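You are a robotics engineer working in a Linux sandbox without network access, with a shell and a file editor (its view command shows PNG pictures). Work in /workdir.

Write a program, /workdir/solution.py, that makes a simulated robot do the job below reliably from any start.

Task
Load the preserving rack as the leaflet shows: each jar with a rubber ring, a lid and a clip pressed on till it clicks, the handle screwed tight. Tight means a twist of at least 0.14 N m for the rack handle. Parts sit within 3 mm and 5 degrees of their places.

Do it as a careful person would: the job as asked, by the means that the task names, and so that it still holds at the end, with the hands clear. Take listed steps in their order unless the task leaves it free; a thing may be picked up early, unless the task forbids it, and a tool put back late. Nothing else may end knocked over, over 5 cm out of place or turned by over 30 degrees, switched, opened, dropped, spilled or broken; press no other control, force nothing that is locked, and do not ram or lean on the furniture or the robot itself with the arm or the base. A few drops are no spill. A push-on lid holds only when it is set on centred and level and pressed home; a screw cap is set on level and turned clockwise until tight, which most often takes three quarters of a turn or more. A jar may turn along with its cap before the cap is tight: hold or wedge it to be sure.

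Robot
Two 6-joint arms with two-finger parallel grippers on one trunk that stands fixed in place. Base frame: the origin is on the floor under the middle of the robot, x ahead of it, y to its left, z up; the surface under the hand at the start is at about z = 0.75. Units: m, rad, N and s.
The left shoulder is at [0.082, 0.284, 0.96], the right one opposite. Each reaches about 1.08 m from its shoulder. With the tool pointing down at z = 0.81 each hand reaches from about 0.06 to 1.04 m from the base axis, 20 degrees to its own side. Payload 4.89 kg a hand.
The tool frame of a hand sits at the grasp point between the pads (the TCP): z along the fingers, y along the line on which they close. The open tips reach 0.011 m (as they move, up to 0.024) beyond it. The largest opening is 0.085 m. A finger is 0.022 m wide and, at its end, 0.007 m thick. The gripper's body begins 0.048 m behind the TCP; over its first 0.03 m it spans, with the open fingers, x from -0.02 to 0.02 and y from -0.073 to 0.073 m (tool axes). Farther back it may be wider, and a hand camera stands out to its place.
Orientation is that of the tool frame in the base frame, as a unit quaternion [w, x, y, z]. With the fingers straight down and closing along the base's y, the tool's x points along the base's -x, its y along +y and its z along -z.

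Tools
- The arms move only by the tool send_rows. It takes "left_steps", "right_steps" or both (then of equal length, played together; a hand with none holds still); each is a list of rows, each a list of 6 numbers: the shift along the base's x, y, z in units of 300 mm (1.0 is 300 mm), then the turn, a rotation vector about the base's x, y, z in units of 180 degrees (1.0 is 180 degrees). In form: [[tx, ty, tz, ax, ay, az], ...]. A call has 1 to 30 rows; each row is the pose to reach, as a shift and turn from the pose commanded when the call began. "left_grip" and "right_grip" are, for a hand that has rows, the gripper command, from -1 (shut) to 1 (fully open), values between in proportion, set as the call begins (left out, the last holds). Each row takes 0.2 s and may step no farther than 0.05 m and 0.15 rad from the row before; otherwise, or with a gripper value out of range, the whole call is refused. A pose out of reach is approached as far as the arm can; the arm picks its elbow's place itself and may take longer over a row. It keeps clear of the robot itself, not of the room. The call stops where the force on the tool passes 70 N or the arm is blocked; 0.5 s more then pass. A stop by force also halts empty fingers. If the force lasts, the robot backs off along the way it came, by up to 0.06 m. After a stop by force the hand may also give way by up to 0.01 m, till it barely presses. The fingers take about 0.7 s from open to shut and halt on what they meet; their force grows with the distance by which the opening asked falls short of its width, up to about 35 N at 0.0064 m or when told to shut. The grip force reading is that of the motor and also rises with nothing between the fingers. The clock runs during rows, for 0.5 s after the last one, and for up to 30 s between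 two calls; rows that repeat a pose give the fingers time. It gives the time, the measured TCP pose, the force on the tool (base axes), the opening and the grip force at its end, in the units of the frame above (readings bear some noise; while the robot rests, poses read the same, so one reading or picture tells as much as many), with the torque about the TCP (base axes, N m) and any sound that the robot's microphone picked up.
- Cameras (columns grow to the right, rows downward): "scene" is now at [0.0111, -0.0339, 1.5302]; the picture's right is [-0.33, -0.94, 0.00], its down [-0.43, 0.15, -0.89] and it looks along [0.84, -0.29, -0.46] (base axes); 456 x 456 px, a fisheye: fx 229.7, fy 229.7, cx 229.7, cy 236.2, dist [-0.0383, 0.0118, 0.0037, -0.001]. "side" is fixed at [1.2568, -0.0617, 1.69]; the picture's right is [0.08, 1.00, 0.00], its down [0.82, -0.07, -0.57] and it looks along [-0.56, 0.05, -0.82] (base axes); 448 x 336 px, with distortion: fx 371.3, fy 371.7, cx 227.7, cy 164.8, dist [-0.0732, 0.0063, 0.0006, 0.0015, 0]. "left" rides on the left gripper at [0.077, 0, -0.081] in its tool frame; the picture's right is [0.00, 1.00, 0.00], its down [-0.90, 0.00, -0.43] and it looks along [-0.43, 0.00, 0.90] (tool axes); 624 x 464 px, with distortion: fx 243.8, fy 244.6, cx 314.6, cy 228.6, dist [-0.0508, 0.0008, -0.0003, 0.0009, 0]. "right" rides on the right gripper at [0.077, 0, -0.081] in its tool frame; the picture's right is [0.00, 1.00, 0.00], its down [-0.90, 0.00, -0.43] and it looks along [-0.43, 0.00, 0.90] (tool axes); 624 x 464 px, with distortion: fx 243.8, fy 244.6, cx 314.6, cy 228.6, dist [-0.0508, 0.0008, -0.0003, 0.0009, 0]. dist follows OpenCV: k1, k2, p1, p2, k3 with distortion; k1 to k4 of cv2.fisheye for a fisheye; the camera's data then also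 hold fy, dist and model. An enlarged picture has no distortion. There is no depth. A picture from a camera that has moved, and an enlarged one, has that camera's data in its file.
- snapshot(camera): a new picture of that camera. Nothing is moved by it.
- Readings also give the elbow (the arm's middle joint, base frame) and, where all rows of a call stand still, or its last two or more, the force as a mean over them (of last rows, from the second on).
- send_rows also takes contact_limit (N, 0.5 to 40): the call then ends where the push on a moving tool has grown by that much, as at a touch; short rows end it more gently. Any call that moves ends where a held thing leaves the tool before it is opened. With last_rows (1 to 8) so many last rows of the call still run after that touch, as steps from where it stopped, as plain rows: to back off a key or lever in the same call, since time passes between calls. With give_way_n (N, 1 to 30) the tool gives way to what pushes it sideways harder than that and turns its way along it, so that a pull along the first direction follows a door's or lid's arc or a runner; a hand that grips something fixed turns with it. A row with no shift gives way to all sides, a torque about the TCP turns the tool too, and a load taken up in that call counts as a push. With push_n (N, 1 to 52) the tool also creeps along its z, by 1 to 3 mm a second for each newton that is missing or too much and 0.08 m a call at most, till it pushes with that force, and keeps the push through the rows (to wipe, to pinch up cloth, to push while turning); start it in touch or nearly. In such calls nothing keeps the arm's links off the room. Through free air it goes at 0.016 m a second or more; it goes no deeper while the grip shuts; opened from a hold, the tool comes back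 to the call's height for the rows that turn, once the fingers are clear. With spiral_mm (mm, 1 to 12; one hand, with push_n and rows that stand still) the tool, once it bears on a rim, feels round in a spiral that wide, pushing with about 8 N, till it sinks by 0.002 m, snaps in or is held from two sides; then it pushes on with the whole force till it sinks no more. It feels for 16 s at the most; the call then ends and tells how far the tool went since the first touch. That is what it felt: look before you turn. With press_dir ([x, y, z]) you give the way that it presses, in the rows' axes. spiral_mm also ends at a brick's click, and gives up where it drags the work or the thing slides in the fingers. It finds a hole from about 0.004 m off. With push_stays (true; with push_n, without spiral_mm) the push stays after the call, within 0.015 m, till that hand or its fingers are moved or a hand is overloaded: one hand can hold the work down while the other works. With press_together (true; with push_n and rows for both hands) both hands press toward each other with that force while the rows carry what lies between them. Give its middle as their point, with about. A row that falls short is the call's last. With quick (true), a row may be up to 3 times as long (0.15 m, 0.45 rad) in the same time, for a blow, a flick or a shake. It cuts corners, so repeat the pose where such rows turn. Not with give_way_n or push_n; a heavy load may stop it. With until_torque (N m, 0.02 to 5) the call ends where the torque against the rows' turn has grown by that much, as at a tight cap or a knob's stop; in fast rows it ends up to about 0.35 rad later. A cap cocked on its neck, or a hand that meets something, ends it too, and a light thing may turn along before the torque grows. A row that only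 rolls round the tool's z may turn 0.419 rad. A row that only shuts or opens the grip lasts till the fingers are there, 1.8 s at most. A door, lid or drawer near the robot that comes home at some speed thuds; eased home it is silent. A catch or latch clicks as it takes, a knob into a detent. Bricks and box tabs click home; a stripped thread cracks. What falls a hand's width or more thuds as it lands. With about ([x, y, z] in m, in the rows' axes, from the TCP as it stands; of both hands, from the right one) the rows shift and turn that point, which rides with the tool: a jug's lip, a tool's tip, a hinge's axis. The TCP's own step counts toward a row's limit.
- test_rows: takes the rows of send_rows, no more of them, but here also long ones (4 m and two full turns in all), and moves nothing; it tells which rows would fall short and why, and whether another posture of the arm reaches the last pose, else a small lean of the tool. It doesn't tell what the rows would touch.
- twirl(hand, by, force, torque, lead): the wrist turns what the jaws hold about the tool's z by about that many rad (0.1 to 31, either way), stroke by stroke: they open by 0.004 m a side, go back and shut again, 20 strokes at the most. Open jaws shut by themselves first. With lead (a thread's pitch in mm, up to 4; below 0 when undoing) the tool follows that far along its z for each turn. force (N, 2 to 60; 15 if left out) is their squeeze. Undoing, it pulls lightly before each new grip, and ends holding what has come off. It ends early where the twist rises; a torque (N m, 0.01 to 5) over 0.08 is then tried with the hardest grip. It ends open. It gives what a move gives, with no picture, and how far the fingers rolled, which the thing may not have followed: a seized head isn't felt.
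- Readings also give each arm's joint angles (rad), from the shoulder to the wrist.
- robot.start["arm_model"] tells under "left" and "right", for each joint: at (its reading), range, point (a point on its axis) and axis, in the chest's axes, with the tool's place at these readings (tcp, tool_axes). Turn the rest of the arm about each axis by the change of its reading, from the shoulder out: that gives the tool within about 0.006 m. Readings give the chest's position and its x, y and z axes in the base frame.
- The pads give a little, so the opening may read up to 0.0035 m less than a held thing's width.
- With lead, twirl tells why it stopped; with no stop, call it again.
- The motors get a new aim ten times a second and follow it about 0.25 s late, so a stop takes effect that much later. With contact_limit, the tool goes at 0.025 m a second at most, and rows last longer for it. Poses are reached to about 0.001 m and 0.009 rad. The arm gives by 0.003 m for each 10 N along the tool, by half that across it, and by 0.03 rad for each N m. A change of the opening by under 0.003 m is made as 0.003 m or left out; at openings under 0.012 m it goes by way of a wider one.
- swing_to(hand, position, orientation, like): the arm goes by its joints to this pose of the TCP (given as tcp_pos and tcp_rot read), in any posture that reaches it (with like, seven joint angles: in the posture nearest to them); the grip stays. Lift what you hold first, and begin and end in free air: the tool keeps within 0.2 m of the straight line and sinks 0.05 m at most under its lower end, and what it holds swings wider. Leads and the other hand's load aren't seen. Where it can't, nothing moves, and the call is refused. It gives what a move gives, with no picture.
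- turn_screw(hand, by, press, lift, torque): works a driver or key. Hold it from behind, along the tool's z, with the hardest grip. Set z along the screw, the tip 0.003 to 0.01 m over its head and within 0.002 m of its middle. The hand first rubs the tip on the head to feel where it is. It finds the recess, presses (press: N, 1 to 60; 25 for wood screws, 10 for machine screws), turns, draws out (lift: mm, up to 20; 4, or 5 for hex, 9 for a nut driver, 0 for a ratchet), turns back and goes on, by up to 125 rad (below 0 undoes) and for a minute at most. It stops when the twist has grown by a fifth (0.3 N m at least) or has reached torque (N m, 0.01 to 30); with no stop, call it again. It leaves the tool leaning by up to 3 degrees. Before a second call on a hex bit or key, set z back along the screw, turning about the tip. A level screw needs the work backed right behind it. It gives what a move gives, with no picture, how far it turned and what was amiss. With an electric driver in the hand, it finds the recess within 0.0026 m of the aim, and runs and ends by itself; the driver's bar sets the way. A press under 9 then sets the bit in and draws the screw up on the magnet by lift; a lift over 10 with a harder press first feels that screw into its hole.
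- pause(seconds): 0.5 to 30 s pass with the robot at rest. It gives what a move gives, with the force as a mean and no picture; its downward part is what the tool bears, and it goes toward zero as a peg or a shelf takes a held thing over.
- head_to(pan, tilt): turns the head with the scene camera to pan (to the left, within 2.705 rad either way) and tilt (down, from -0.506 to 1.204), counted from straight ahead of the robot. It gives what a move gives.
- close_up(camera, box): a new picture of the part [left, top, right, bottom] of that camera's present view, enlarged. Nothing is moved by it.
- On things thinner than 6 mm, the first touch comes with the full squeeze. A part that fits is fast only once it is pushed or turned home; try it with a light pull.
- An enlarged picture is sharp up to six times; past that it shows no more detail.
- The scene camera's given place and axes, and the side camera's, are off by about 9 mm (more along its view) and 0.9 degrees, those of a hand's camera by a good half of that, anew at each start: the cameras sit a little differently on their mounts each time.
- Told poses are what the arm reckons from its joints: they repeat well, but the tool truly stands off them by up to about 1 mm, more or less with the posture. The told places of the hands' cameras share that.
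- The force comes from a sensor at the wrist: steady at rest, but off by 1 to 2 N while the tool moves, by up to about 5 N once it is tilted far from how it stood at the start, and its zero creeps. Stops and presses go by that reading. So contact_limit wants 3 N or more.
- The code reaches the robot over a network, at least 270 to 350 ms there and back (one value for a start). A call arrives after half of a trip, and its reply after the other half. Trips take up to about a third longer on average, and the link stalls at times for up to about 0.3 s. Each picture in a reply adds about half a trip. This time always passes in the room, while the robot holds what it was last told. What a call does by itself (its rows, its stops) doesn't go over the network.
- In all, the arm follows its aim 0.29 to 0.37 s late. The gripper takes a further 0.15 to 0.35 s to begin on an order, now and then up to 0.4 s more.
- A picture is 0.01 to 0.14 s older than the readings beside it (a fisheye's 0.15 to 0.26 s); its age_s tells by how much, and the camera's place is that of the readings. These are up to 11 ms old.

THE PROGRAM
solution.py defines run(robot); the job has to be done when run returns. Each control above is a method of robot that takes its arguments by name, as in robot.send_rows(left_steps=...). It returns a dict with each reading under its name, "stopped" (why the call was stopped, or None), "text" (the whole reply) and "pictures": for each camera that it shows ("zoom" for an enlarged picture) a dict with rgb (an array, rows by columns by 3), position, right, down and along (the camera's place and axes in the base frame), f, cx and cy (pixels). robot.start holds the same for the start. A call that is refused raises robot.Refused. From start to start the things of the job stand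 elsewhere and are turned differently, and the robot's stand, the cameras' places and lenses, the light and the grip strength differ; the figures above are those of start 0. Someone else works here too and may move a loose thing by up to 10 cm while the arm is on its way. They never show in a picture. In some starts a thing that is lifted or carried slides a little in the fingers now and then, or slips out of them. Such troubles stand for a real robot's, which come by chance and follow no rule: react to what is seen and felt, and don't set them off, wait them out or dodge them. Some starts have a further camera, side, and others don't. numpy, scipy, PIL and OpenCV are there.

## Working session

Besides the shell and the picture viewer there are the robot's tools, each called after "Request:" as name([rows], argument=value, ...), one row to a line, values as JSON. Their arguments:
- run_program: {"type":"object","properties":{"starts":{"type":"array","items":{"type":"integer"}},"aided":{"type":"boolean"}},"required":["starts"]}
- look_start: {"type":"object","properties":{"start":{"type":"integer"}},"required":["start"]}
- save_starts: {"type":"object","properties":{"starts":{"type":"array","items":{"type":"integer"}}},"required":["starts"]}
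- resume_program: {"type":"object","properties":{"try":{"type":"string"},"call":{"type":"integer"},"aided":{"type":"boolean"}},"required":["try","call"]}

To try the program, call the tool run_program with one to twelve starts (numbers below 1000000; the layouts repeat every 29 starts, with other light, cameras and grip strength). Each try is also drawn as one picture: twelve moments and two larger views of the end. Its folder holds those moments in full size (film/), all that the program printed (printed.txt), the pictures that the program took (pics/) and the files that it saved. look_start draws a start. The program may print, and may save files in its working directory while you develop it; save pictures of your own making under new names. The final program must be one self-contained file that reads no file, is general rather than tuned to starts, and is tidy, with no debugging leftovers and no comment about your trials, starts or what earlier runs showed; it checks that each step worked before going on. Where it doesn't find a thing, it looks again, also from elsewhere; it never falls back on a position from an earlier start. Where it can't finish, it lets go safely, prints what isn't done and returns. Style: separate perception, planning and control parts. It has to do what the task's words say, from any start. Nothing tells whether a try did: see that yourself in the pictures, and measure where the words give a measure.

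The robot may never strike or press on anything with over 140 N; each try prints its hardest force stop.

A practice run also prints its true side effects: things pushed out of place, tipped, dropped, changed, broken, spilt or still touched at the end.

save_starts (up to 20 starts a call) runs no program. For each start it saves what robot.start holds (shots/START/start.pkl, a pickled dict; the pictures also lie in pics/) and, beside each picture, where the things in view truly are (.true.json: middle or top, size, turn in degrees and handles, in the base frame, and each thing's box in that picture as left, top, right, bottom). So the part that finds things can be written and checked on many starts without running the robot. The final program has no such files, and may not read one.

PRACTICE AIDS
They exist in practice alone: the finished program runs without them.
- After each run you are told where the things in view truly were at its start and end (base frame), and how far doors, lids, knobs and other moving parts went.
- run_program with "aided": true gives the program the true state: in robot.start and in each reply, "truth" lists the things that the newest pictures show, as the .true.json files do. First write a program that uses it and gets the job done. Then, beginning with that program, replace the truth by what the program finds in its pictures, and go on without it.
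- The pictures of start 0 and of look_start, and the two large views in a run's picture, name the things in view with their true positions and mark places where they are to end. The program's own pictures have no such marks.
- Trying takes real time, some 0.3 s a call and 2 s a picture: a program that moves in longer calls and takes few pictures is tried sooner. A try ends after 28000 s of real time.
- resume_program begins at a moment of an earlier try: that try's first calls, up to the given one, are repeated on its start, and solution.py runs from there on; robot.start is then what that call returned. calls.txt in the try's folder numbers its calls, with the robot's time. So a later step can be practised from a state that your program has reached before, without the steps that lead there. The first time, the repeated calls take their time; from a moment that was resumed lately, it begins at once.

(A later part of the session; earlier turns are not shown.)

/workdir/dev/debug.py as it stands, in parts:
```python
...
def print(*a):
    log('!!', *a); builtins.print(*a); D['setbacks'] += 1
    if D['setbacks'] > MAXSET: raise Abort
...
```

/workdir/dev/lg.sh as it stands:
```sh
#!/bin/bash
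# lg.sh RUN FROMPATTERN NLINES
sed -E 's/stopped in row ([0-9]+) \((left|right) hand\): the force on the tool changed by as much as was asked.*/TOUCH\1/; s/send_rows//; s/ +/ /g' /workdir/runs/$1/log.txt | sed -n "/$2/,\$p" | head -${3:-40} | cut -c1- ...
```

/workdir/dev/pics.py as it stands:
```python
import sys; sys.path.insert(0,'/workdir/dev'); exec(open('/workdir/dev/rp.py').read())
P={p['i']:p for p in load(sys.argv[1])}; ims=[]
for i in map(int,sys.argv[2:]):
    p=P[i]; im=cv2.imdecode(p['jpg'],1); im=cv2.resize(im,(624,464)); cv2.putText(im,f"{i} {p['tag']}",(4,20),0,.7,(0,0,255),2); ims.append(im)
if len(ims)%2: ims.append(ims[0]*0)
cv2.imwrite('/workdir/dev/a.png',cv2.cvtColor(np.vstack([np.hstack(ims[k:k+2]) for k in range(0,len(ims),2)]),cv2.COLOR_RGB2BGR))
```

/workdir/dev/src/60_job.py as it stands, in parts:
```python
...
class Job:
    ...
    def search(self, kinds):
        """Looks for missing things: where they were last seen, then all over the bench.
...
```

View /workdir/dev/a.png

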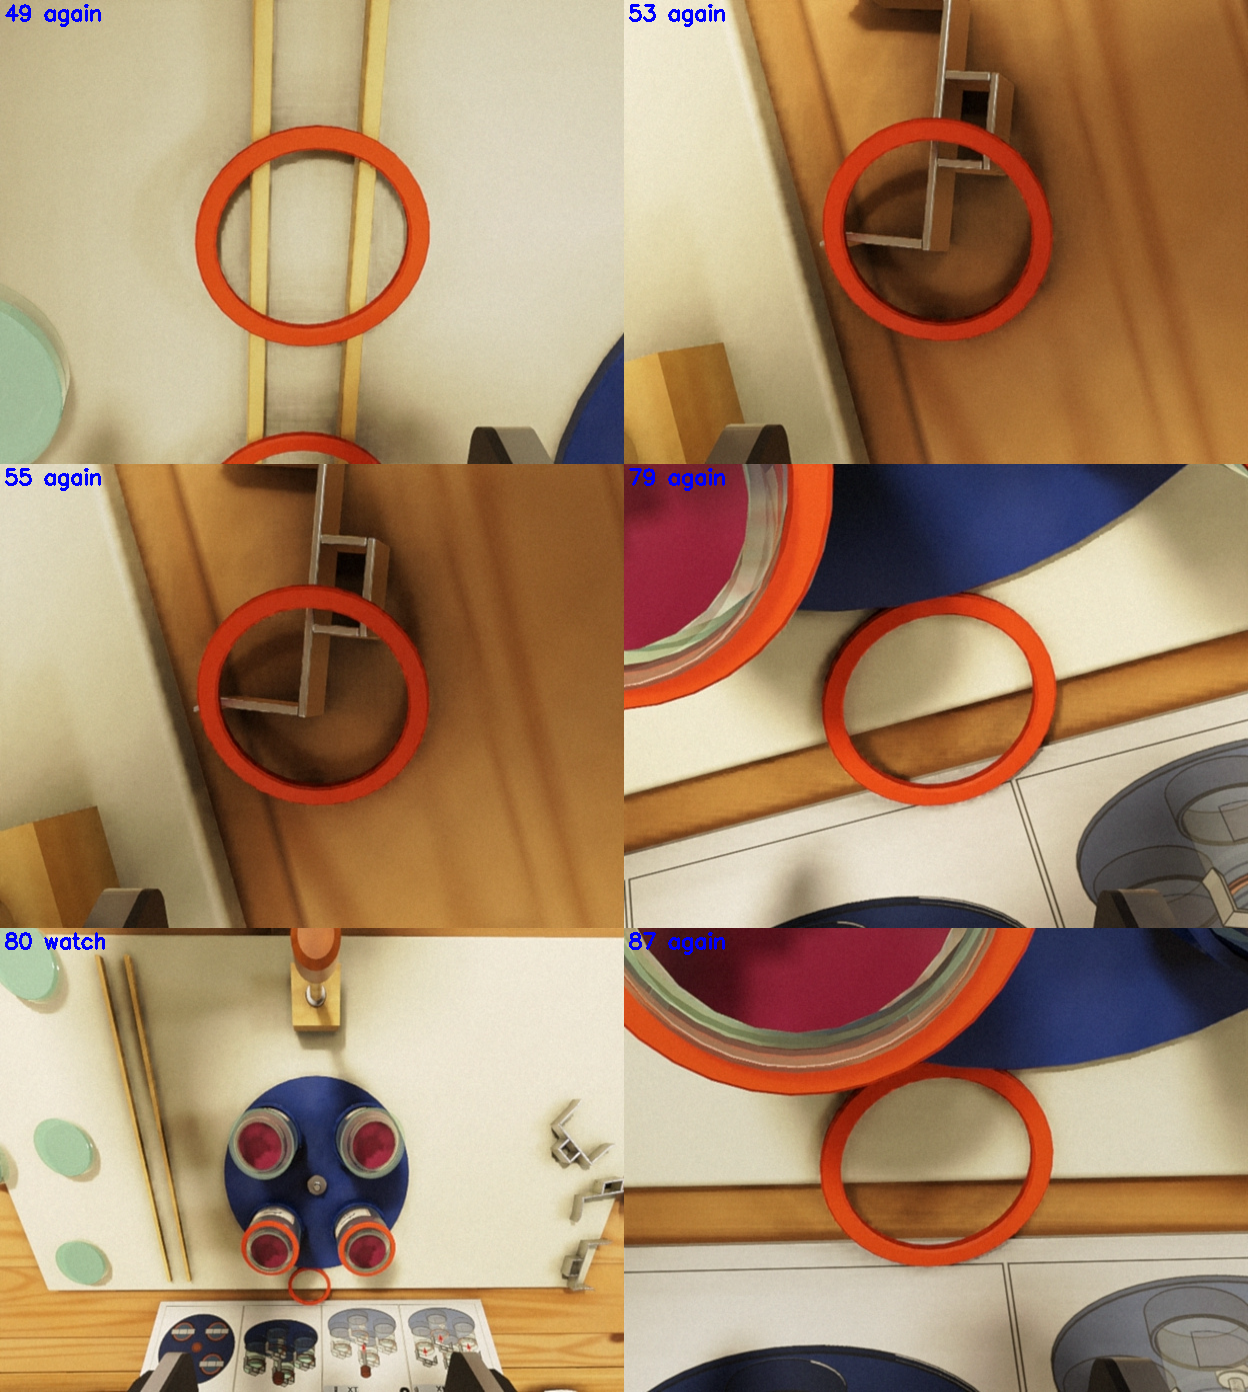

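```bash
cd /workdir/runs; grep -H "slipped" 01[56]_*/log.txt 022_*/log.txt | sed -E 's/log.txt: *//; s/ the .* slipped out of the fingers//' | awk '{printf "%s %s%s; ", $1,$3,$4}' | fold -w 200; echo; echo slides; grep -H "held p" 016_*/log.txt 022_*/log.txt | python3 -c "
import sys,re
for l in sys.stdin:
    m=re.search(r'd\[(.*?)\] r([\d.]+)',l); d=list(map(float,m[1].split()))
    if abs(d[2])>2.2 or float(m[2])>7: print(l.strip()[:120])
" | head -50
```

```text
015_start5/249.4 ring1:; 015_start5/311.0 ring1:; 016_start29/664.8 clip1:; 016_start29/754.4 clip1:; 016_start30/244.3 jar4:; 016_start30/374.3 ring3:; 016_start31/228.4 ring1:; 016_start31/257.4 rin
g1:; 016_start36/787.5 clip4:; 016_start36/835.1 clip4:; 016_start40/407.8 ring4:; 016_start42/151.5 jar2:; 016_start43/307.2 ring3:; 016_start43/337.4 ring3:; 016_start43/361.5 ring3:; 016_start43/50
9.8 ring4:; 022_start30/969.2 clip3:; 022_start30/1221.6 clip4:; 022_start31/377.2 ring1:; 022_start31/408.6 ring1:; 022_start31/564.1 ring3:; 022_start31/654.0 ring4:; 022_start39/130.8 jar1:; 022_st
art39/390.4 jar4:; 022_start42/375.2 ring1:; 022_start42/520.3 ring2:; 022_start42/564.0 ring2:; 
slides
016_start29/log.txt: 390.0   held p64 True s0.84 d[-0.2 -1.1 -2.9] r2.2 err[-0.1 -0.3 -0.1] tt0
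016_start29/log.txt: 995.9   held p119 True s0.67 d[-0.3 -0.7 -3.3] r1.6 err[-1.  -0.7 -3.9] tt1
016_start29/log.txt:1157.9   held p131 True s0.65 d[ 0.3 -0.1 -2.3] r0.4
016_start31/log.txt: 192.7   held p37 True s0.59 d[-0.8  0.5 -2.4] r0.9 err[-0.6  0.5  1.2] tt0
016_start35/log.txt: 577.5   held p97 True s0.56 d[ 0.1  1.3 -4.1] r1.9 err[ 0.1  2.  -2.4] tt1
016_start36/log.txt: 524.8   held p82 True s0.72 d[ 0.6 -0.7 -4.2] r1.8 err[ 1.  -1.1 -2.6] tt1
016_start36/log.txt: 558.5   held p84 True s0.54 d[-1.7 -0.1 -4.2] r2.8 err[-0.8  0.4  1.7] tt0
016_start36/log.txt: 610.6   held p87 True s0.65 d[ 1.2  1.2 -3.1] r2.2 err[ 0.8  0.9 -2.1] tt0
016_start37/log.txt: 139.8   held p33 True s0.63 d[-10.   1. -10.] r10.1 err[-2.5  1.6  7.1] tt1
016_start37/log.txt: 144.9   held p35 True s0.63 d[-0.2 -0.9 -7.5] r11.4 err[-0.6  1.1  0. ] tt11
016_start37/log.txt: 750.1   held p108 True s0.69 d[-1.2 -1.8 -3.3] r2.5 err[-0.1 -1.7 -2.9] tt3
016_start37/log.txt: 831.9   held p113 True s0.73 d[ 0.1 -1.1 -4.2] r0.9 err[-0.1 -0.9 -3.7] tt1
016_start37/log.txt: 905.1   held p118 True s0.60 d[-1.7  0.7 -3.8] r3.3 err[-1.6  0.4 -3.1] tt1
016_start37/log.txt:1044.7   held p128 True s0.65 d[-1.7 -1.2 -4.1] r2.1 err[-1.2 -1.6 -3.3] tt0
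016_start38/log.txt: 574.3   held p89 True s0.66 d[ 1.9  1.7 -2.6] r2.2 err[ 1.5  1.  -3. ] tt0
016_start38/log.txt: 912.9   held p116 True s0.53 d[ 1.7  2.3 -2.5] r2.1 err[ 0.8  1.8 -3.6] tt1
016_start41/log.txt: 526.1   held p79 True s0.69 d[ 1.5 -1.5 -3.1] r2.6 err[ 1.6 -1.9 -2.8] tt1
016_start41/log.txt: 756.8   held p93 True s0.64 d[-0.6 -0.6 -4. ] r1.0 err[-1.1 -1.1 -2.6] tt1
016_start41/log.txt: 787.0   held p95 True s0.49 d[-0.7 -0.6  2.4] r0.9 err[-0.8 -0.8  2.4] tt1
016_start41/log.txt: 901.6   held p109 True s0.57 d[-1.  -2.  -2.5] r3.1 err[-0.9 -2.4 -3.6] tt0
016_start42/log.txt: 593.5   held p85 True s0.59 d[-1.6  0.2 -3.5] r2.9 err[-1.  -0.7 -1.1] tt3
016_start42/log.txt: 928.1   held p107 True s0.64 d[ -3.4  -0.1 -11.5] r21.9 err[-1.8  0.2  2.9] tt69
016_start42/log.txt: 961.4   held p110 True s0.63 d[-1.2 -0.7 -4.3] r2.4 err[-1.  -0.7 -3.1] tt0
016_start43/log.txt: 103.7   held p27 True s0.62 d[-0.6  0.6  2.4] r0.3 err[-0.7  0.7  1.6] tt0
022_start30/log.txt: 764.6   held p78 True s0.59 d[ 1.7  1.5 -2.6] r1.3 err[ 1.   1.3 -2.9] tt0
022_start30/log.txt: 861.2   held p83 True s0.55 d[-0.7  1.1 -3.6] r3.0 err[-1.   1.6 -2.3] tt1
022_start30/log.txt:1089.1   held p95 True s0.58 d[-0.3 -0.9 -4.3] r0.6 err[ 0.  -1.  -1.8] tt1
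022_start30/log.txt:1281.0   held p106 True s0.64 d[-1.  -0.8 -4.5] r0.9 err[-0.3 -1.4 -2. ] tt1
022_start31/log.txt:1037.9   held p112 True s0.60 d[ 0.3 -1.8 -4.2] r1.0 err[ 0.6 -1.9 -4.5] tt1
022_start31/log.txt:1334.5   held p135 True s0.64 d[ 0.3 -0.1 -0.6] r9.3 err[ 2.6 -0.4 -0.7] tt82
022_start31/log.txt:1373.7   held p138 True s0.66 d[-0.7 -1.  -4.3] r0.2 err[-0.9 -0.3 -2.9] tt1
022_start35/log.txt: 878.7   held p87 True s0.54 d[-1.   2.1 -4.3] r0.8 err[-1.   2.7 -3.4] tt0
022_start39/log.txt: 640.1   held p66 True s0.87 d[1.6 1.  2.7] r0.3 err[1.3 0.2 2.7] tt0
022_start39/log.txt: 962.0   held p93 True s0.53 d[ 0.6 -0.3 -2.9] r1.6 err[ 1.1 -0.4  1.5] tt0
022_start39/log.txt:1261.3   held p108 True s0.63 d[-0.9 -1.2 -4. ] r0.3 err[-0.5 -1.  -2.8] tt1
022_start43/log.txt:1292.1   held p103 True s0.59 d[ 2.1  2.  -2.8] r1.7 err[ 0.7  1.8 -2.8] tt0
022_start43/log.txt:1617.2   held p129 True s0.58 d[ 0.8 -1.1 -3.1] r3.2 err[ 0.9 -1.  -1.8] tt1
022_start43/log.txt:1654.7   held p131 True s0.51 d[-1.1 -0.4  2.3] r1.1 err[-0.9  0.6  1.9] tt0
```

```bash
cd /workdir/dev; ./lg.sh 022_start31 "MOVE ring 1" 200 150 | grep -v "mark\|seated.*None\|watch\|TOUCH" | head -75
```

```text
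 362.4 MOVE ring 1 #122 wall597 right grip 1 (652.8,-301.2,792.8) t1 y90 to place c0.7
 370.2 feel (652.8,-301.2,792.8) t1 y90 short 0.9 0.7N off [0.2 0.5]
 373.0 hold True 6.9
 377.2 # 128 WARY [ 624.2 -267.3 808.1] F [0.7, -0.8, 0.2] w 0.0 stopped in row 2 (right hand): the held thing left the tool; the commanded pose is no
 377.2 !! ring 1: the ring slipped out of the fingers
 390.1 survey p51 cpu0 ((-1, 1), True) 
 ring (648.1,-286.0,767.1) t8 s0.88
 394.7 again p52 True ring (756.6,-300.3,769.4) t1 s0.87 d[ 1.2 1.2 -1.1] r1.0 err[ 1.6 -0.3 -0.6] tt0
 394.7 MOVE ring 1 #137 wall641 right grip 1 (756.8,-323.3,792.6) t1 y180 to place c1.4
 402.7 feel (756.8,-323.3,792.6) t1 y180 short 1.1 1.2N off [0.5 0.1]
 405.6 hold True 7.2
 408.6 # 143 WARY [ 769. -317.1 809.1] F [-0.1, 0.1, -0.7] w 0.0 stopped in row 1 (right hand): the held thing left the tool; the commanded pose is no
 408.6 !! ring 1: the ring slipped out of the fingers
 419.8 survey p56 cpu1 ((-1, 1), True) 
 ring (766.7,-304.9,770.5) t0 s0.90
 427.1 again p57 True ring (766.7,-304.8,769.5) t1 s0.88 d[-0. 0.1 -1. ] r0.9 err[ 1.7 0.2 -0.5] tt0
 432.6 again p58 True ring (766.2,-304.2,769.6) t1 s0.87 d[-0.5 0.6 0.2] r1.7 err[ 1.2 0.8 -0.4] tt0
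 438.2 again p59 True ring (766.5,-304.8,769.3) t1 s0.87 d[ 0.3 -0.6 -0.4] r1.2 err[ 1.5 0.2 -0.7] tt0
 438.2 MOVE ring 1 #158 wall702 right grip 1 (743.6,-304.7,792.6) t1 y90 to place c2.2
 448.9 feel (743.6,-304.7,792.6) t1 y90 short 0.9 0.5N off [ 0.1 -0.2]
 451.9 hold True 7.2
 470.5 held p60 True s0.87 d[ 0.6 -1.7 0. ] r2.5 err[ 0.9 -0.9 -0.8] tt1
 475.5 feel (853.7,-82.9,876.5) t1 y92 short -0.6 0.8N off [0.3 0.7]
 481.5 seated p62 s0.83 d[-0. 0.3 0. ] t0.0 err[ 0.3 -0.6 0.5] tt0
 488.9 again p63 True ring (647.6,-286.3,767.4) t8 s0.86 d[-0.5 -0.3 0.3] r3.2 err[ 1.6 -0.3 -0.6] tt9
 488.9 MOVE ring 2 #178 wall789 right grip 0 (650.4,-261.5,788.5) t8 y168 to place c0.8
 503.4 feel (650.4,-261.5,788.5) t8 y168 short -0.4 0.7N off [ 0.3 -1. ]
 506.2 hold True 7.2
 519.7 held p64 True s0.86 d[ 1.6 -1.3 -0.7] r1.2 err[ 1.9 -0.8 -1.3] tt2
 524.7 feel (882.4,-154.3,876.1) t1 y164 short -0.2 1.4N off [-0. -0.6]
 530.5 seated p66 s0.80 d[-0.1 1. 0. ] t0.0 err[1.5 0.3 0.5] tt0
 533.8 again p67 True ring (916.3,-300.3,769.3) t1 s0.87 d[-1.6 0.7 5.8] r1.0 err[ 1.3 -0.3 -0.7] tt0
 540.6 again p68 True ring (915.7,-300.9,769.8) t1 s0.86 d[-0.7 -0.6 0.5] r1.2 err[ 0.7 -0.9 -0.2] tt0
 546.1 again p69 True ring (916.4,-300.4,769.5) t1 s0.87 d[ 0.8 0.5 -0.3] r1.0 err[ 1.4 -0.4 -0.5] tt0
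 546.1 MOVE ring 3 #202 wall878 right grip 1 (893.6,-300.5,792.8) t1 y90 to place c1.1
 556.8 feel (893.6,-300.5,792.8) t1 y90 short 0.7 1.1N off [ 0.5 -0.2]
 559.7 hold True 6.9
 564.1 # 208 WARY [ 848. -276.7 808.5] F [0.6, -0.4, -0.1] w 0.0 stopped in row 2 (right hand): the held thing left the tool; the commanded pose is no
 564.1 !! ring 3: the ring slipped out of the fingers
 577.0 survey p73 cpu1 ((-1, 1), True) 
 ring (888.3,-296.6,763.5) t0 s0.86
 582.0 again p74 True ring (886.1,-296.3,771.4) t5 s0.75 d[-2.1 0.3 7.9] r4.8 err[ 1.1 -0.3 -0.6] tt4
 586.5 again p75 True ring (886.4,-296.5,770.7) t4 s0.75 d[ 0.3 -0.2 -0.7] r0.9 err[ 1.4 -0.5 -1.3] tt4
 586.5 MOVE ring 3 #221 wall938 right grip 1 (888.1,-319.7,793.6) t4 y180 to place c-0.1
 594.0 feel (888.1,-319.7,793.6) t4 y180 short 0.5 1.1N off [-0. -0.5]
 596.8 hold True 7.2
 626.9 held p76 True s0.75 d[ 0.7 -0.6 0.8] r0.6 err[ 1.4 -0.7 -0.6] tt1
 631.6 feel (784.8,-108.2,875.4) t0 y179 short 0.3 1.9N off [0. 0.1]
 637.8 seated p78 s0.82 d[0.6 0.9 0. ] t0.0 err[ 1.4 -0.4 0.5] tt0
 641.2 again p79 True ring (836.4,-300.3,769.4) t1 s0.88 d[-0.6 0.6 5.9] r0.6 err[ 1.4 -0.3 -0.6] tt0
 641.2 MOVE ring 4 #239 wall1050 right grip 0 (836.6,-277.2,792.5) t1 y180 to place c1.3
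 648.4 feel (836.6,-277.2,792.5) t1 y180 short 1.2 1.3N off [0.1 0. ]
 651.3 hold True 6.9
 654.0 # 245 WARY [ 834.1 -274.6 813.4] F [0.4, 0.3, 0.0] w 0.0 stopped in row 1 (right hand): the held thing left the tool; the commanded pose is now
 654.0 !! ring 4: the ring slipped out of the fingers
 665.0 survey p83 cpu1 ((-1, 1), True) 
 ring (839.5,-293.4,770.5) t0 s0.89
 669.6 again p84 True ring (839.6,-293.5,769.3) t1 s0.87 d[ 0.2 -0.1 -1.2] r0.6 err[ 1.6 -0.5 -0.7] tt0
 672.8 again p85 True ring (839.7,-293.4,769.7) t1 s0.87 d[0. 0.1 0.4] r0.7 err[ 1.7 -0.4 -0.3] tt0
 678.4 again p86 True ring (838.7,-293.5,770.5) t0 s0.85 d[-1. -0.1 0.8] r1.1 err[ 0.7 -0.5 0.5] tt0
 678.4 MOVE ring 4 #259 wall1097 right grip 0 (861.9,-293.6,793.5) t0 y90 to place c-0.7
 686.5 feel (861.9,-293.6,793.5) t0 y90 short 0.0 0.4N off [-0.1 -0.3]
 689.5 hold True 6.9
 700.6 held p87 True s0.85 d[ 0.2 -1.2 -0.7] r2.8 err[ 1.1 -0. -0.5] tt0
 705.6 feel (807.8,-175.5,876.2) t2 y87 short -0.3 0.9N off [0.2 0.1]
 711.4 seated p89 s0.77 d[-0.8 -0.3 0. ] t0.0 err[ 0.9 -1. 0.5] tt0
 718.7 again p90 True lid (536.6,-153.8,756.5) t0 s0.88 d[-0.1 0.3 0. ] r0.0 err[0.6 0.2 0.5] tt0
 718.7 MOVE lid 1 #278 wall1174 right grip 1 (536.6,-153.8,772.9) t0 y90 to place c-0.6
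 726.3 feel (536.6,-153.8,772.9) t0 y90 short -0.2 0.8N off [-0.1 0.7]
 729.7 hold True 53.1
 753.6 held p91 True s0.88 d[ 0.2 -0.2 -1.1] r1.0 err[ 0.3 0.1 -1.4] tt0
 758.8 feel (876.7,-83.4,869.0) t1 y90 short -1.1 1.6N off [ 0.1 -0.3]
 764.6 seated p93 s0.79 d[ 0.3 -0.4 0. ] t0.0 err[ 0.4 -0.4 0.5] tt0
 768.8 again p94 True lid (755.6,-386.9,765.8) t3 s0.76 d[ 0.6 -0.9 -2.7] r2.9 err[ 0.6 -1.9 -2.2] tt0
 768.8 MOVE lid 2 #295 wall1254 right grip 1 (755.6,-387.8,783.7) t3 y90 to place c-0.1
```

```bash
cd /workdir/dev; cat x_two.py x_handle.py; ./lg.sh 022_start30 "MOVE handle" 60 170; ./lg.sh 022_start39 "MOVE handle" 40 170
```

```text
def DEV(job):
    arm=job.arms['right']; t=arm.reply['time']
    (x_handle if t>1000 else x_square if t>100 else x_ring)(job,arm)
def txt(arm): return [l[:170] for l in arm.reply['text'].split('\n') if l.startswith(('stopped','the right tool','heard'))]
def snap(arm,name,point,r=.06):
    local = carry(inverse(arm.pose @ arm.camera.mount), point[None])[0]; flat = local[:2]/local[2]; c=arm.camera
    middle=c.centre+c.focal*flat; half=np.clip(c.focal*r*norm(local)/local[2]**2/c.size[1],1/12,.5)*c.size; middle=np.clip(middle,half,c.size-half)
    p=_enlarge(c,[*(middle-half),*(middle+half)]); cv2.imwrite(name+'.jpg',p['rgb'][...,::-1]); return View(p,c.mount,gripper_solids(arm.opening+MM))
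def x_handle(job,arm):
    arm.camera.mount=np.array([[0.00580737242151006, -0.9048593103264869, -0.42567112063074364, 0.07578023621893676], [0.9999575906702491, 0.002212087640267193, 0.008939995817796854, 0.0009441037334148028], [-0.007147816625247338, -0.4257049860898356, 0.9048337822681826, -0.077496669085243], [0.0, 0.0, 0.0, 1.0]])
    H=pointing((0.830,-0.130,0.9245),-Z,-X); rng=np.random.default_rng(1)
    th=Thing(HANDLE,frame((0.83,-0.13,0.9245-.014))); rel=inverse(H)@th.pose
    def held():
        th.pose=arm.pose@rel; x,y,z=arm.pose[:3,:3].T; v=snap(arm,'h',th.position-.04*Z)
        f=refine(HANDLE,th.pose,v,freedom([x*1.5*MM,y*.7*MM,z*1.5*MM],[y*3*DEG,x*1.5*DEG]))
        return 'foot',(carry(f.pose,np.array([[0,0,-.1196]]))[0]-arm.pose[:3,3])*1e3,round(f.score,2)
    for k in range(20):
        a=rng.uniform(0,6.28); r=rng.uniform(.8,2.4); A=shifted(H,r*MM*np.array([np.cos(a),np.sin(a),0]))
        arm.send([A]*3); log('--',k,'off',(A[:2,3]-H[:2,3])*1e3,*held())
        arm.send([shifted(A,-k*MM*Z) for k in(2,4,6,8,10,12,14)],contact_limit=4); top=arm.pose[2,3]; n=D['n']; t=D['t']
        if top<.916: log('direct')
        elif k%2==0:
            for i in range(2):
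                arm.send([arm.pose]*3,push_n=8,spiral_mm=4); log('spiral',(arm.pose[:3,3]-H[:3,3])*1e3,arm.force,txt(arm))
                if arm.pose[2,3]<top-.004: break
        else:
            s=np.arange(1,151)*.6; ang=np.sqrt(4*np.pi*s/.6); rad=ang*.6/2/np.pi; pts=np.column_stack([rad*np.cos(ang),rad*np.sin(ang),0*s])*MM+A[:3,3]
            for i in range(5):
                rows=[shifted(arm.pose,(p-arm.pose[:3,3])*(1,1,0)) for p in pts[30*i:30*i+30]]
                arm.send(rows,push_n=3,press_dir=[0,0,-1]); log('slide',(arm.pose[:3,3]-H[:3,3])*1e3,arm.force,txt(arm))
                if arm.pose[2,3]<top-.004: break
        log('RESULT',k%2,arm.pose[2,3]<.916,D['n']-n,round(D['t']-t))
        arm.send([shifted(arm.pose,(H[2,3]-arm.pose[2,3])*Z)]*3)
def x_square(job,arm):
    C=np.array([.7839,-.2261,.8435]); snap(arm,'s0',C)
    for yaw in(0,90):
        T=pointing(C+Z*(fingertip(.054)-.004),-Z,turned(Z*yaw*DEG)[:3,:3]@-X)
        arm.follow([shifted(arm.pose,.0*Z),shifted(T,.06*Z)],1,.068); arm.set_opening(.068)
        arm.send([shifted(T,k*MM*Z) for k in(50,40,30,20,10,5,0,0)],contact_limit=4); log('down',tz(arm.pose),arm.force,txt(arm))
        arm.send([arm.pose],.053); arm.send([arm.pose]*2); log('shut',arm.opening,arm.force); snap(arm,f'q{yaw}',C)
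        arm.set_opening(.068); arm.follow([shifted(T,.06*Z)],.4); snap(arm,f's{yaw}b',C); log([ (t['centre'],t['tilt']) for t in D['truth'] if t['name']=='rubber ring'])
def x_ring(job,arm):
    T0=job.arms['right'].robot.start['truth']; T0=T0['things'] if isinstance(T0,dict) else T0
    R=sorted([np.array(t['centre']) for t in T0 if t['name']=='rubber ring'],key=lambda c:c[0]); log(R)
    tr=lambda n:[(np.array(t['centre'])*1e3,t['tilt']) for t in D['truth'] if t['name']==n and norm(np.array(t['centre'])-arm.pose[:3,3])<.2]
    for k,(C,op,pitch) in enumerate(zip(R,(.048,.040,.0,.044),(0,0,0,55))):
        T=pointing(C+Z*(fingertip(.05)-.004),-Z,-X)
        arm.follow(job.planner.route(arm,shifted(T,.07*Z)),1,.066); arm.set_opening(.066)
        arm.follow([T],.3); arm.send([arm.pose],op); arm.send([arm.pose]*2); log('pinch',op,arm.opening,arm.reply['right_grip_force']); snap(arm,f'r{k}a',C)
        arm.send([shifted(T,z*Z) for z in(.01,.02,.03,.04,.05,.05)]); snap(arm,f'r{k}b',C+.05*Z); log('lifted',arm.opening,txt(arm),tr('rubber ring'))
        P=np.array([.5,-.3+.1*k,.75+.003+.027*np.sin(pitch*DEG)]); G=nudged(frame(P),0*Z,-Y*pitch*DEG)@shifted(T,-C)
        try:
            arm.follow(job.planner.route(arm,shifted(G,.04*Z)),.8); arm.follow([G],.3); snap(arm,f'r{k}c',P); log('there',arm.opening,tr('rubber ring'))
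        except Setback as e: log(e,txt(arm))
        arm.set_opening(.066); arm.follow([shifted(arm.pose,.06*Z)],.4); snap(arm,f'r{k}d',P); log('left',tr('rubber ring'))
def DEV(job):
    arm=job.arms['right']; left=job.arms['left']
    left.follow(job.planner.route(left,PARKING['left']))
    def e(T,lever=0.133):
        d,w=difference(T,arm.pose); return f"{d*1e3} r{w*1e3} tip{(carry(arm.pose,lever*Z[None])[0]-carry(T,lever*Z[None])[0])*1e3}"
    T=pointing((0.675,-0.08,0.96),-Z,-X)
    arm.follow(job.planner.route(arm,T),opening=0.042); log('arrive',e(T))
    for k in range(3): arm.send([T]*2); log('fix',e(T))
    for k in range(2): arm.send([arm.pose]*2); log('stay',e(T))
    T=pointing((0.675,-0.08,0.8955),-Z,-X)
    arm.follow([T],0.3); log('down',e(T))
    for k in range(2): arm.send([T]*2); log('fix',e(T))
    arm.send([arm.pose]*5,0); arm.send([arm.pose]*2); log('held',e(T),arm.opening)
    G=arm.pose; tip=inverse(G)@frame((0.675,-0.08,0.762))
    arm.follow([shifted(T,.04*Z)],.3); H=pointing((0.83,-0.08,0.9245),-Z,-X); arm.follow([shifted(H,.012*Z),H],.6); log('over',e(H))
    sock=lambda:((arm.pose@tip)[:3,3]-(0.83,-0.08,0.767))*1e3
    def probe(dx,dy):
        A=shifted(H,np.array([dx,dy,0])*MM)
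        arm.send([A]*2); arm.send([A]*2); a=sock()
        arm.send([shifted(A,-k*MM*Z) for k in(2,4,6,8,10,12,14)],contact_limit=4); log('probe',dx,dy,'above',a,'->',sock(),arm.force)
    def up(): arm.send([shifted(arm.pose,(H[2,3]-arm.pose[2,3])*Z)]*2)
    for dx,dy in((0,0),(1,0),(-1,0),(0,1),(0,-1),(2,0),(-2,0),(0,2),(0,-2),(0,0)):
        probe(dx,dy); up()
    for dx,dy in((2.5,0),(0,-2.5),(-2,2)):
        probe(dx,dy)
        arm.send([arm.pose]*3,push_n=8,spiral_mm=4); log('spiral',sock(),arm.force,[l for l in arm.reply['text'].split('\n') if 'left' not in l[:6] and 'right' not in l[:6] and 'chest' not in l])
        arm.send([arm.pose]*2); log('stay',sock(),arm.force)
        up(); log('up',sock(),arm.force)
    job.D=arm.camera.look(np.array([.83,-.08,.8]),.06)
1351.3 MOVE handle #476 wall2250 right grip 0 (675.3,-80.5,895.5) t0 y-120 to place c0.0
1364.6 feel (675.3,-80.5,895.5) t0 y-120 short -0.1 0.1N off [ 0.1 -0. ]
1367.7 hold True 27.6
1381.1 held p111 True s0.64 d[0.3 0.9 0.1] r1.2 
1381.1 mark p112 True d[ 1.4 -0.5 0. ] r0.4 
1385.7 # 486 [830.8 -81.2 919.7] F [1.2, -0.4, 1.7] w 0.0276 TOUCH6
1387.3 # 487 [830.8 -81.2 919.7] F [1.3, -0.2, 1.2] w 0.0276 TOUCH4
1387.3 feel (830.5,-81.3,912.7) t1 y-121 short 7.0 1.4N off [0.3 0.1]
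1389.2 # 488 3 [830.8 -80.8 919.7] F [1.1, -1.2, 1.1] w 0.0276
1391.2 # 489 3 [830.2 -81.8 919.3] F [1.3, 0.6, 3.0] w 0.0276
1393.1 # 490 3 [830.6 -80. 919.6] F [1.3, -0.8, 1.3] w 0.0276
1395.1 # 491 3 [828.6 -81.4 919.5] F [1.0, -0.3, 1.6] w 0.0276
1397.0 # 492 3 [831. -83. 919.7] F [1.3, -1.1, 1.6] w 0.0276
1399.0 # 493 3 [832.2 -80.7 919.5] F [1.3, -2.2, 3.7] w 0.0276
1400.9 # 494 3 [830.1 -79.4 919.6] F [1.7, -0.5, 3.2] w 0.0276
1402.9 # 495 3 [828. -82. 919.6] F [1.2, -0.4, 1.5] w 0.0276
1404.8 # 496 3 [830.5 -83.3 919.6] F [0.5, -0.4, 2.1] w 0.0276
1406.8 # 497 3 [832.5 -81.8 919.5] F [0.5, -1.5, 1.9] w 0.0276
1408.7 # 498 3 [831.7 -79.3 919.5] F [2.0, -1.4, 0.9] w 0.0276
1410.7 # 499 3 [828.5 -79.2 919.6] F [1.1, -0.1, 1.7] w 0.0276
1412.6 # 500 3 [827.8 -81.5 919.6] F [0.8, 0.2, 1.4] w 0.0276
1414.6 # 501 3 [829.8 -83.7 919.8] F [0.2, -0.7, 1.6] w 0.0276
1416.5 # 502 3 [832. -83.2 919.6] F [0.4, -1.4, 3.4] w 0.0276
1418.5 # 503 3 [833.3 -80.5 919.5] F [1.1, -1.1, 3.2] w 0.0276
1420.4 # 504 3 [831.4 -78.5 919.5] F [1.3, -1.2, 3.1] w 0.0276
1422.4 # 505 3 [828.9 -78.5 919.6] F [1.0, -0.5, 3.2] w 0.0276
1424.3 # 506 3 [827. -80.7 919.8] F [1.1, -1.1, 1.3] w 0.0276
1426.3 # 507 3 [828.1 -83.7 919.6] F [0.6, -0.5, 1.5] w 0.0276
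1428.2 # 508 3 [830.4 -84.8 919.5] F [-0.6, -0.2, 3.9] w 0.0276
1430.2 # 509 3 [833.6 -83. 919.5] F [0.7, -0.7, 1.2] w 0.0276
1432.1 # 510 3 [833.4 -80.6 919.5] F [1.0, -1.5, 1.7] w 0.0276
1434.0 # 511 3 [831.8 -77.9 918.9] F [0.9, -1.2, 0.7] w 0.0276
1436.0 # 512 3 [829.7 -77.6 917.4] F [3.5, -1.3, 0.9] w 0.0276
1438.0 # 513 3 [827.7 -79.4 916.7] F [3.7, -0.7, 2.2] w 0.0276
1439.9 # 514 3 [826.9 -81.9 915.6] F [2.4, 0.4, 0.7] w 0.0276
1439.9 SPIRAL True #514 moved [-3.9 -0.7 -4.1]
1441.7 # 515 [827.1 -82.1 912.5] F [1.9, 0.1, -2.6] w 0.0273 TOUCH5
1441.7 feel (826.9,-81.9,912.7) t1 y-121 short -0.2 3.2N off [ 0.2 -0.2]
1498.8 # 516 twirl [827.6 -81.5 910. ] F [1.1, -0.7, 1.2] w 0.0413 fingers rolled: 13.998 fingers rolled: 13.998
1560.8 # 517 twirl [827.1 -81.9 909.2] F [1.6, -0.9, 0.8] w 0.0413 fingers rolled: 11.362 stopped: the twist at the wrist rose to the torque asked for fingers rolled: 11.
1565.2 seated p113 s0.60 d[-3.5 -1.6 0. ] t0.0 
1565.2 !! handle: it does not sit well
1569.6 watch p114 d[-4. -2. 0.] r0.5
1572.9 again p115 True handle (827.7,-82.5,892.8) t1 s0.62 d[ 4.6 1.8 -0.7] r90.2 
1572.9 MOVE handle #525 wall2677 right grip 0 (827.5,-82.5,906.7) t1 y-180 to place c-50.5
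1587.3 feel (827.5,-82.5,906.7) t1 y-180 short 0.0 1.3N off [ 0.1 -0.2]
1661.8 # 528 twirl [826.6 -82.2 909.3] F [0.7, -1.3, 1.6] w 0.0416 fingers rolled: -15.533 fingers rolled: -15.533
1664.9 hold True 28.0
1670.7 held p116 True s0.62 d[-1.1 0.9 1.1] r1.7 
1670.7 mark p117 False d[0. 0. 0.] r0.0 
1685.0 watch p118 d[0. 0. 0.] r0.0
1693.5 held p119 True s0.62 d[-1. -0.3 0.7] r0.3 
1693.5 mark p120 False d[0. 0. 0.] r0.0 
1698.6 # 545 [826.9 -82.6 912. ] F [0.5, -0.8, -19.4] w 0.0276 TOUCH8
1701.3 feel (826.5,-82.6,911.3) t2 y-180 short 1.0 1.2N off [0.9 0. ]
1759.0 # 548 twirl [822.4 -81.5 910.4] F [1.2, -1.8, 1.1] w 0.0413 fingers rolled: 13.998 fingers rolled: 13.998
1785.9 # 549 twirl [823. -81.7 910.4] F [0.9, -1.1, 1.5] w 0.0413 fingers rolled: 2.688 stopped: the twist at the wrist rose to the torque asked for fingers rolled: 2.688
1790.2 seated p121 s0.63 d[-4.1 1. 0. ] t0.0 
1790.2 !! handle: it does not sit well
1793.8 watch p122 d[-5. 0.8 0. ] r22.6
1335.4 MOVE handle #483 wall2099 right grip 1 (676.5,-80.2,895.5) t0 y-120 to place c-0.1
1349.1 feel (676.5,-80.2,895.5) t0 y-120 short 0.2 1.1N off [0. 0.1]
1352.3 hold True 27.5
1366.0 held p113 True s0.66 d[1.2 0.3 0.5] r0.6 
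1366.0 mark p114 True d[ 0.7 -0.3 0. ] r0.1 
1370.7 # 493 [831.5 -81.3 920. ] F [-0.5, -1.0, 2.1] w 0.0275 TOUCH6
1373.8 # 495 [831.1 -80.7 920. ] F [-0.5, -0.8, 1.5] w 0.0275 TOUCH4
1373.8 feel (831.0,-80.9,912.7) t1 y-120 short 7.3 1.8N off [0.1 0.2]
1375.8 # 496 3 [830.9 -79.7 920. ] F [-0.1, -1.1, 2.0] w 0.0275
1377.7 # 497 3 [830.8 -81.2 920. ] F [-0.9, 0.1, 2.8] w 0.0275
1379.7 # 498 3 [831.2 -79.6 920.1] F [-0.5, -1.0, 0.8] w 0.0275
1381.8 # 499 3 [829.7 -80.4 920. ] F [0.3, 0.4, 3.3] w 0.0275
1383.7 # 500 3 [831.2 -82.3 920.2] F [-1.2, -0.5, 2.6] w 0.0275
1385.7 # 501 3 [832.4 -80.5 920.1] F [-0.7, -2.2, 3.6] w 0.0275
1387.7 # 502 3 [830.1 -79.2 919.8] F [0.1, -0.5, 0.7] w 0.0275
1389.7 # 503 3 [829. -81.6 919.9] F [0.3, 0.7, 3.4] w 0.0275
1391.8 # 504 3 [831.6 -83.6 920.1] F [-0.5, -0.9, 1.2] w 0.0275
1393.7 # 505 3 [833.1 -81.5 920.1] F [-1.0, -1.0, 3.7] w 0.0275
1395.7 # 506 3 [831.8 -78.6 919.2] F [0.0, -0.8, 0.2] w 0.0275
1397.7 # 507 3 [829.7 -78.3 917.7] F [2.4, -0.6, 1.0] w 0.0275
1399.7 # 508 3 [828.7 -81.2 915.5] F [0.5, 0.1, 0.3] w 0.0275
1399.7 SPIRAL True #508 moved [-2.4 -0.5 -4.5]
1401.4 # 509 [829. -80.8 913. ] F [1.1, 0.3, -1.8] w 0.0275 TOUCH4
1401.4 feel (828.7,-81.2,912.7) t1 y-120 short 0.3 2.5N off [0.3 0.4]
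1460.1 # 510 twirl [828.9 -81.6 910.2] F [0.6, -0.2, 0.8] w 0.0413 fingers rolled: 13.998 fingers rolled: 13.998
1513.4 # 511 twirl [828.8 -81.4 908.5] F [-0.3, -0.4, 0.5] w 0.0416 fingers rolled: 10.367 stopped: the twist at the wrist rose to the torque asked for fingers rolled: 10
1517.5 seated p115 s0.60 d[-2.9 -2. 0. ] t0.0 
1517.5 !! handle: it does not sit well
1522.7 watch p116 d[0. 0. 0.] r0.0
1526.1 again p117 True handle (829.7,-82.0,894.0) t1 s0.60 d[0.3 0.9 0.5] r89.8 
1526.1 MOVE handle #519 wall2454 right grip 0 (829.9,-82.1,907.9) t1 y180 to place c-50.5
1540.9 feel (829.9,-82.1,907.9) t1 y180 short 0.0 0.9N off [1.4 0.2]
1613.3 # 522 twirl [829.1 -81.8 911.9] F [0.2, -0.7, 0.8] w 0.0413 fingers rolled: -15.533 fingers rolled: -15.533
1616.6 hold True 27.2
1622.1 held p118 True s0.60 d[-0.1 1.1 -1.2] r0.7 
1622.1 mark p119 False d[0. 0. 0.] r0.0 
1636.8 watch p120 d[0. 0. 0.] r0.0
1645.2 held p121 True s0.60 d[1.1 0.6 0.2] r0.4 
1645.2 mark p122 False d[0. 0. 0.] r0.0 
1650.4 # 539 [830.2 -80.8 913.7] F [-0.7, -0.6, -20.0] w 0.0272 TOUCH9
```

```bash
cd /workdir/dev; python3 pics.py 022_start39 116 119 120 123; ./lg.sh 022_start39 "1650.4" 40 170; for s in 31 35 43; do ./lg.sh 022_start$s "MOVE handle" 60 150 | grep -v " 3 \["; done
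```

```text
1650.4 # 539 [830.2 -80.8 913.7] F [-0.7, -0.6, -20.0] w 0.0272 TOUCH9
1650.4 feel (830.4,-80.9,914.0) t0 y179 short -0.3 1.7N off [-0.2 0.1]
1707.3 # 540 twirl [831.3 -81.3 910.5] F [0.0, -0.8, 1.2] w 0.0413 fingers rolled: 13.998 fingers rolled: 13.998
1732.7 # 541 twirl [831.5 -81.3 910.3] F [-0.4, -0.3, 1.9] w 0.0416 fingers rolled: 1.78 stopped: the twist at the wrist rose to the torque asked for fingers rolled: 1.78
1737.6 seated p123 s0.65 d[ 0.8 -0.4 0. ] t0.0 
1743.4 !! The rack is loaded.
1443.8 MOVE handle #539 wall2263 right grip 0 (676.5,-130.4,895.5) t0 y180 to place c-0.5
1456.3 feel (676.5,-130.4,895.5) t0 y180 short -0.3 0.6N off [ 0.7 -0.2]
1459.9 hold True 27.9
1473.8 held p143 True s0.60 d[ 1.4 -0.4 -1.6] r0.2 
1473.8 mark p144 True d[0.2 0. 0. ] r0.1 
1478.6 # 551 [ 830.6 -129.6 919.6] F [0.9, 0.3, 0.3] w 0.0279 TOUCH7
1480.2 # 552 [ 831.1 -129.6 919.6] F [1.2, 0.4, -0.3] w 0.0279 TOUCH4
1480.2 feel (830.9,-130.0,914.3) t0 y-180 short 5.3 1.2N off [0.2 0.4]
1522.8 SPIRAL True #576 moved [ 0.9 0. -7.4]
1524.8 # 577 [ 832.1 -129.5 912.2] F [1.1, -0.7, 0.4] w 0.0279 TOUCH6
1524.8 feel (832.0,-129.6,914.3) t0 y-180 short -2.1 1.9N off [0.1 0.1]
1578.8 # 578 twirl [ 830.6 -129.6 910.2] F [0.8, 0.3, -0.2] w 0.0417 fingers rolled: 13.998 fingers rolled: 13.998
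1637.9 # 579 twirl [ 830.7 -129.8 910. ] F [0.4, 0.6, -1.0] w 0.0417 fingers rolled: 10.891 stopped: the twist at the wrist rose to the torque asked f
1642.0 seated p145 s0.62 d[-0.3 0.3 0. ] t0.0 
1647.5 !! The rack is loaded.
1049.2 MOVE handle #392 wall1832 right grip 1 (675.2,-179.2,895.5) t0 y180 to place c-0.5
1062.5 feel (675.2,-179.2,895.5) t0 y180 short -0.1 0.3N off [0.6 0.4]
1066.4 hold True 28.1
1080.0 held p97 True s0.63 d[0.3 1.1 0.2] r0.5 
1080.0 mark p98 True d[0.5 0.1 0. ] r0.0 
1085.0 # 402 [ 830. -180.6 919.6] F [0.4, 0.9, 0.7] w 0.0281 TOUCH6
1086.7 # 403 [ 830.2 -179.7 919.6] F [0.2, 0.3, 0.9] w 0.0281 TOUCH4
1086.7 feel (830.2,-179.8,912.8) t0 y-180 short 6.8 1.3N off [-0. 0.1]
1108.6 SPIRAL True #414 moved [ 1.2 1.8 -4.8]
1110.3 # 415 [ 831. -179. 912.6] F [-0.5, -3.2, -1.3] w 0.0281 TOUCH4
1110.3 feel (831.4,-177.9,912.8) t0 y-180 short -0.2 3.9N off [-0.4 -1.1]
1166.1 # 416 twirl [ 830.1 -179.5 910.5] F [0.2, 0.5, -0.4] w 0.0418 fingers rolled: 13.998 fingers rolled: 13.998
1227.1 # 417 twirl [ 829.5 -179.2 909.7] F [0.1, 0.4, -0.3] w 0.041 fingers rolled: 10.873 stopped: the twist at the wrist rose to the torque asked fo
1231.3 seated p99 s0.62 d[0.3 0.8 0. ] t0.0 
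1236.8 !! The rack is loaded.
1832.2 MOVE handle #720 wall3148 right grip 1 (675.7,-80.2,895.5) t0 y180 to place c-0.5
1844.5 feel (675.7,-80.2,895.5) t0 y180 short 0.0 0.7N off [-0.3 0. ]
1848.5 hold True 28.0
1862.2 held p141 True s0.64 d[0.6 0.1 0.8] r0.6 
1862.2 mark p142 True d[ 0.2 -0.5 0. ] r0.0 
1867.0 # 730 [826.7 -82.7 919.8] F [1.0, -0.4, 0.4] w 0.028 TOUCH6
1868.7 # 731 [826.7 -81.7 920.1] F [1.2, -1.0, 0.9] w 0.028 TOUCH4
1870.1 feel (826.3,-82.3,912.3) t1 y-179 short 7.8 1.3N off [0.4 0.6]
1894.2 SPIRAL True #744 moved [-1.9 2.1 -6.5]
1895.8 # 745 [825.7 -81.1 912.8] F [2.4, -3.2, -1.5] w 0.028 TOUCH4
1895.8 feel (824.8,-79.6,912.3) t1 y-179 short 0.5 3.6N off [ 0.9 -1.5]
1952.5 # 746 twirl [825. -80.7 909.9] F [0.0, -0.7, -0.3] w 0.0417 fingers rolled: 13.998 fingers rolled: 13.998
2014.8 # 747 twirl [825.9 -81.1 908.6] F [1.2, 0.1, -0.1] w 0.0412 fingers rolled: 10.943 stopped: the twist at the wrist rose to the torque asked for
2019.3 seated p143 s0.65 d[-1.2 0.8 0. ] t0.0 
2025.1 !! The rack is loaded.
```

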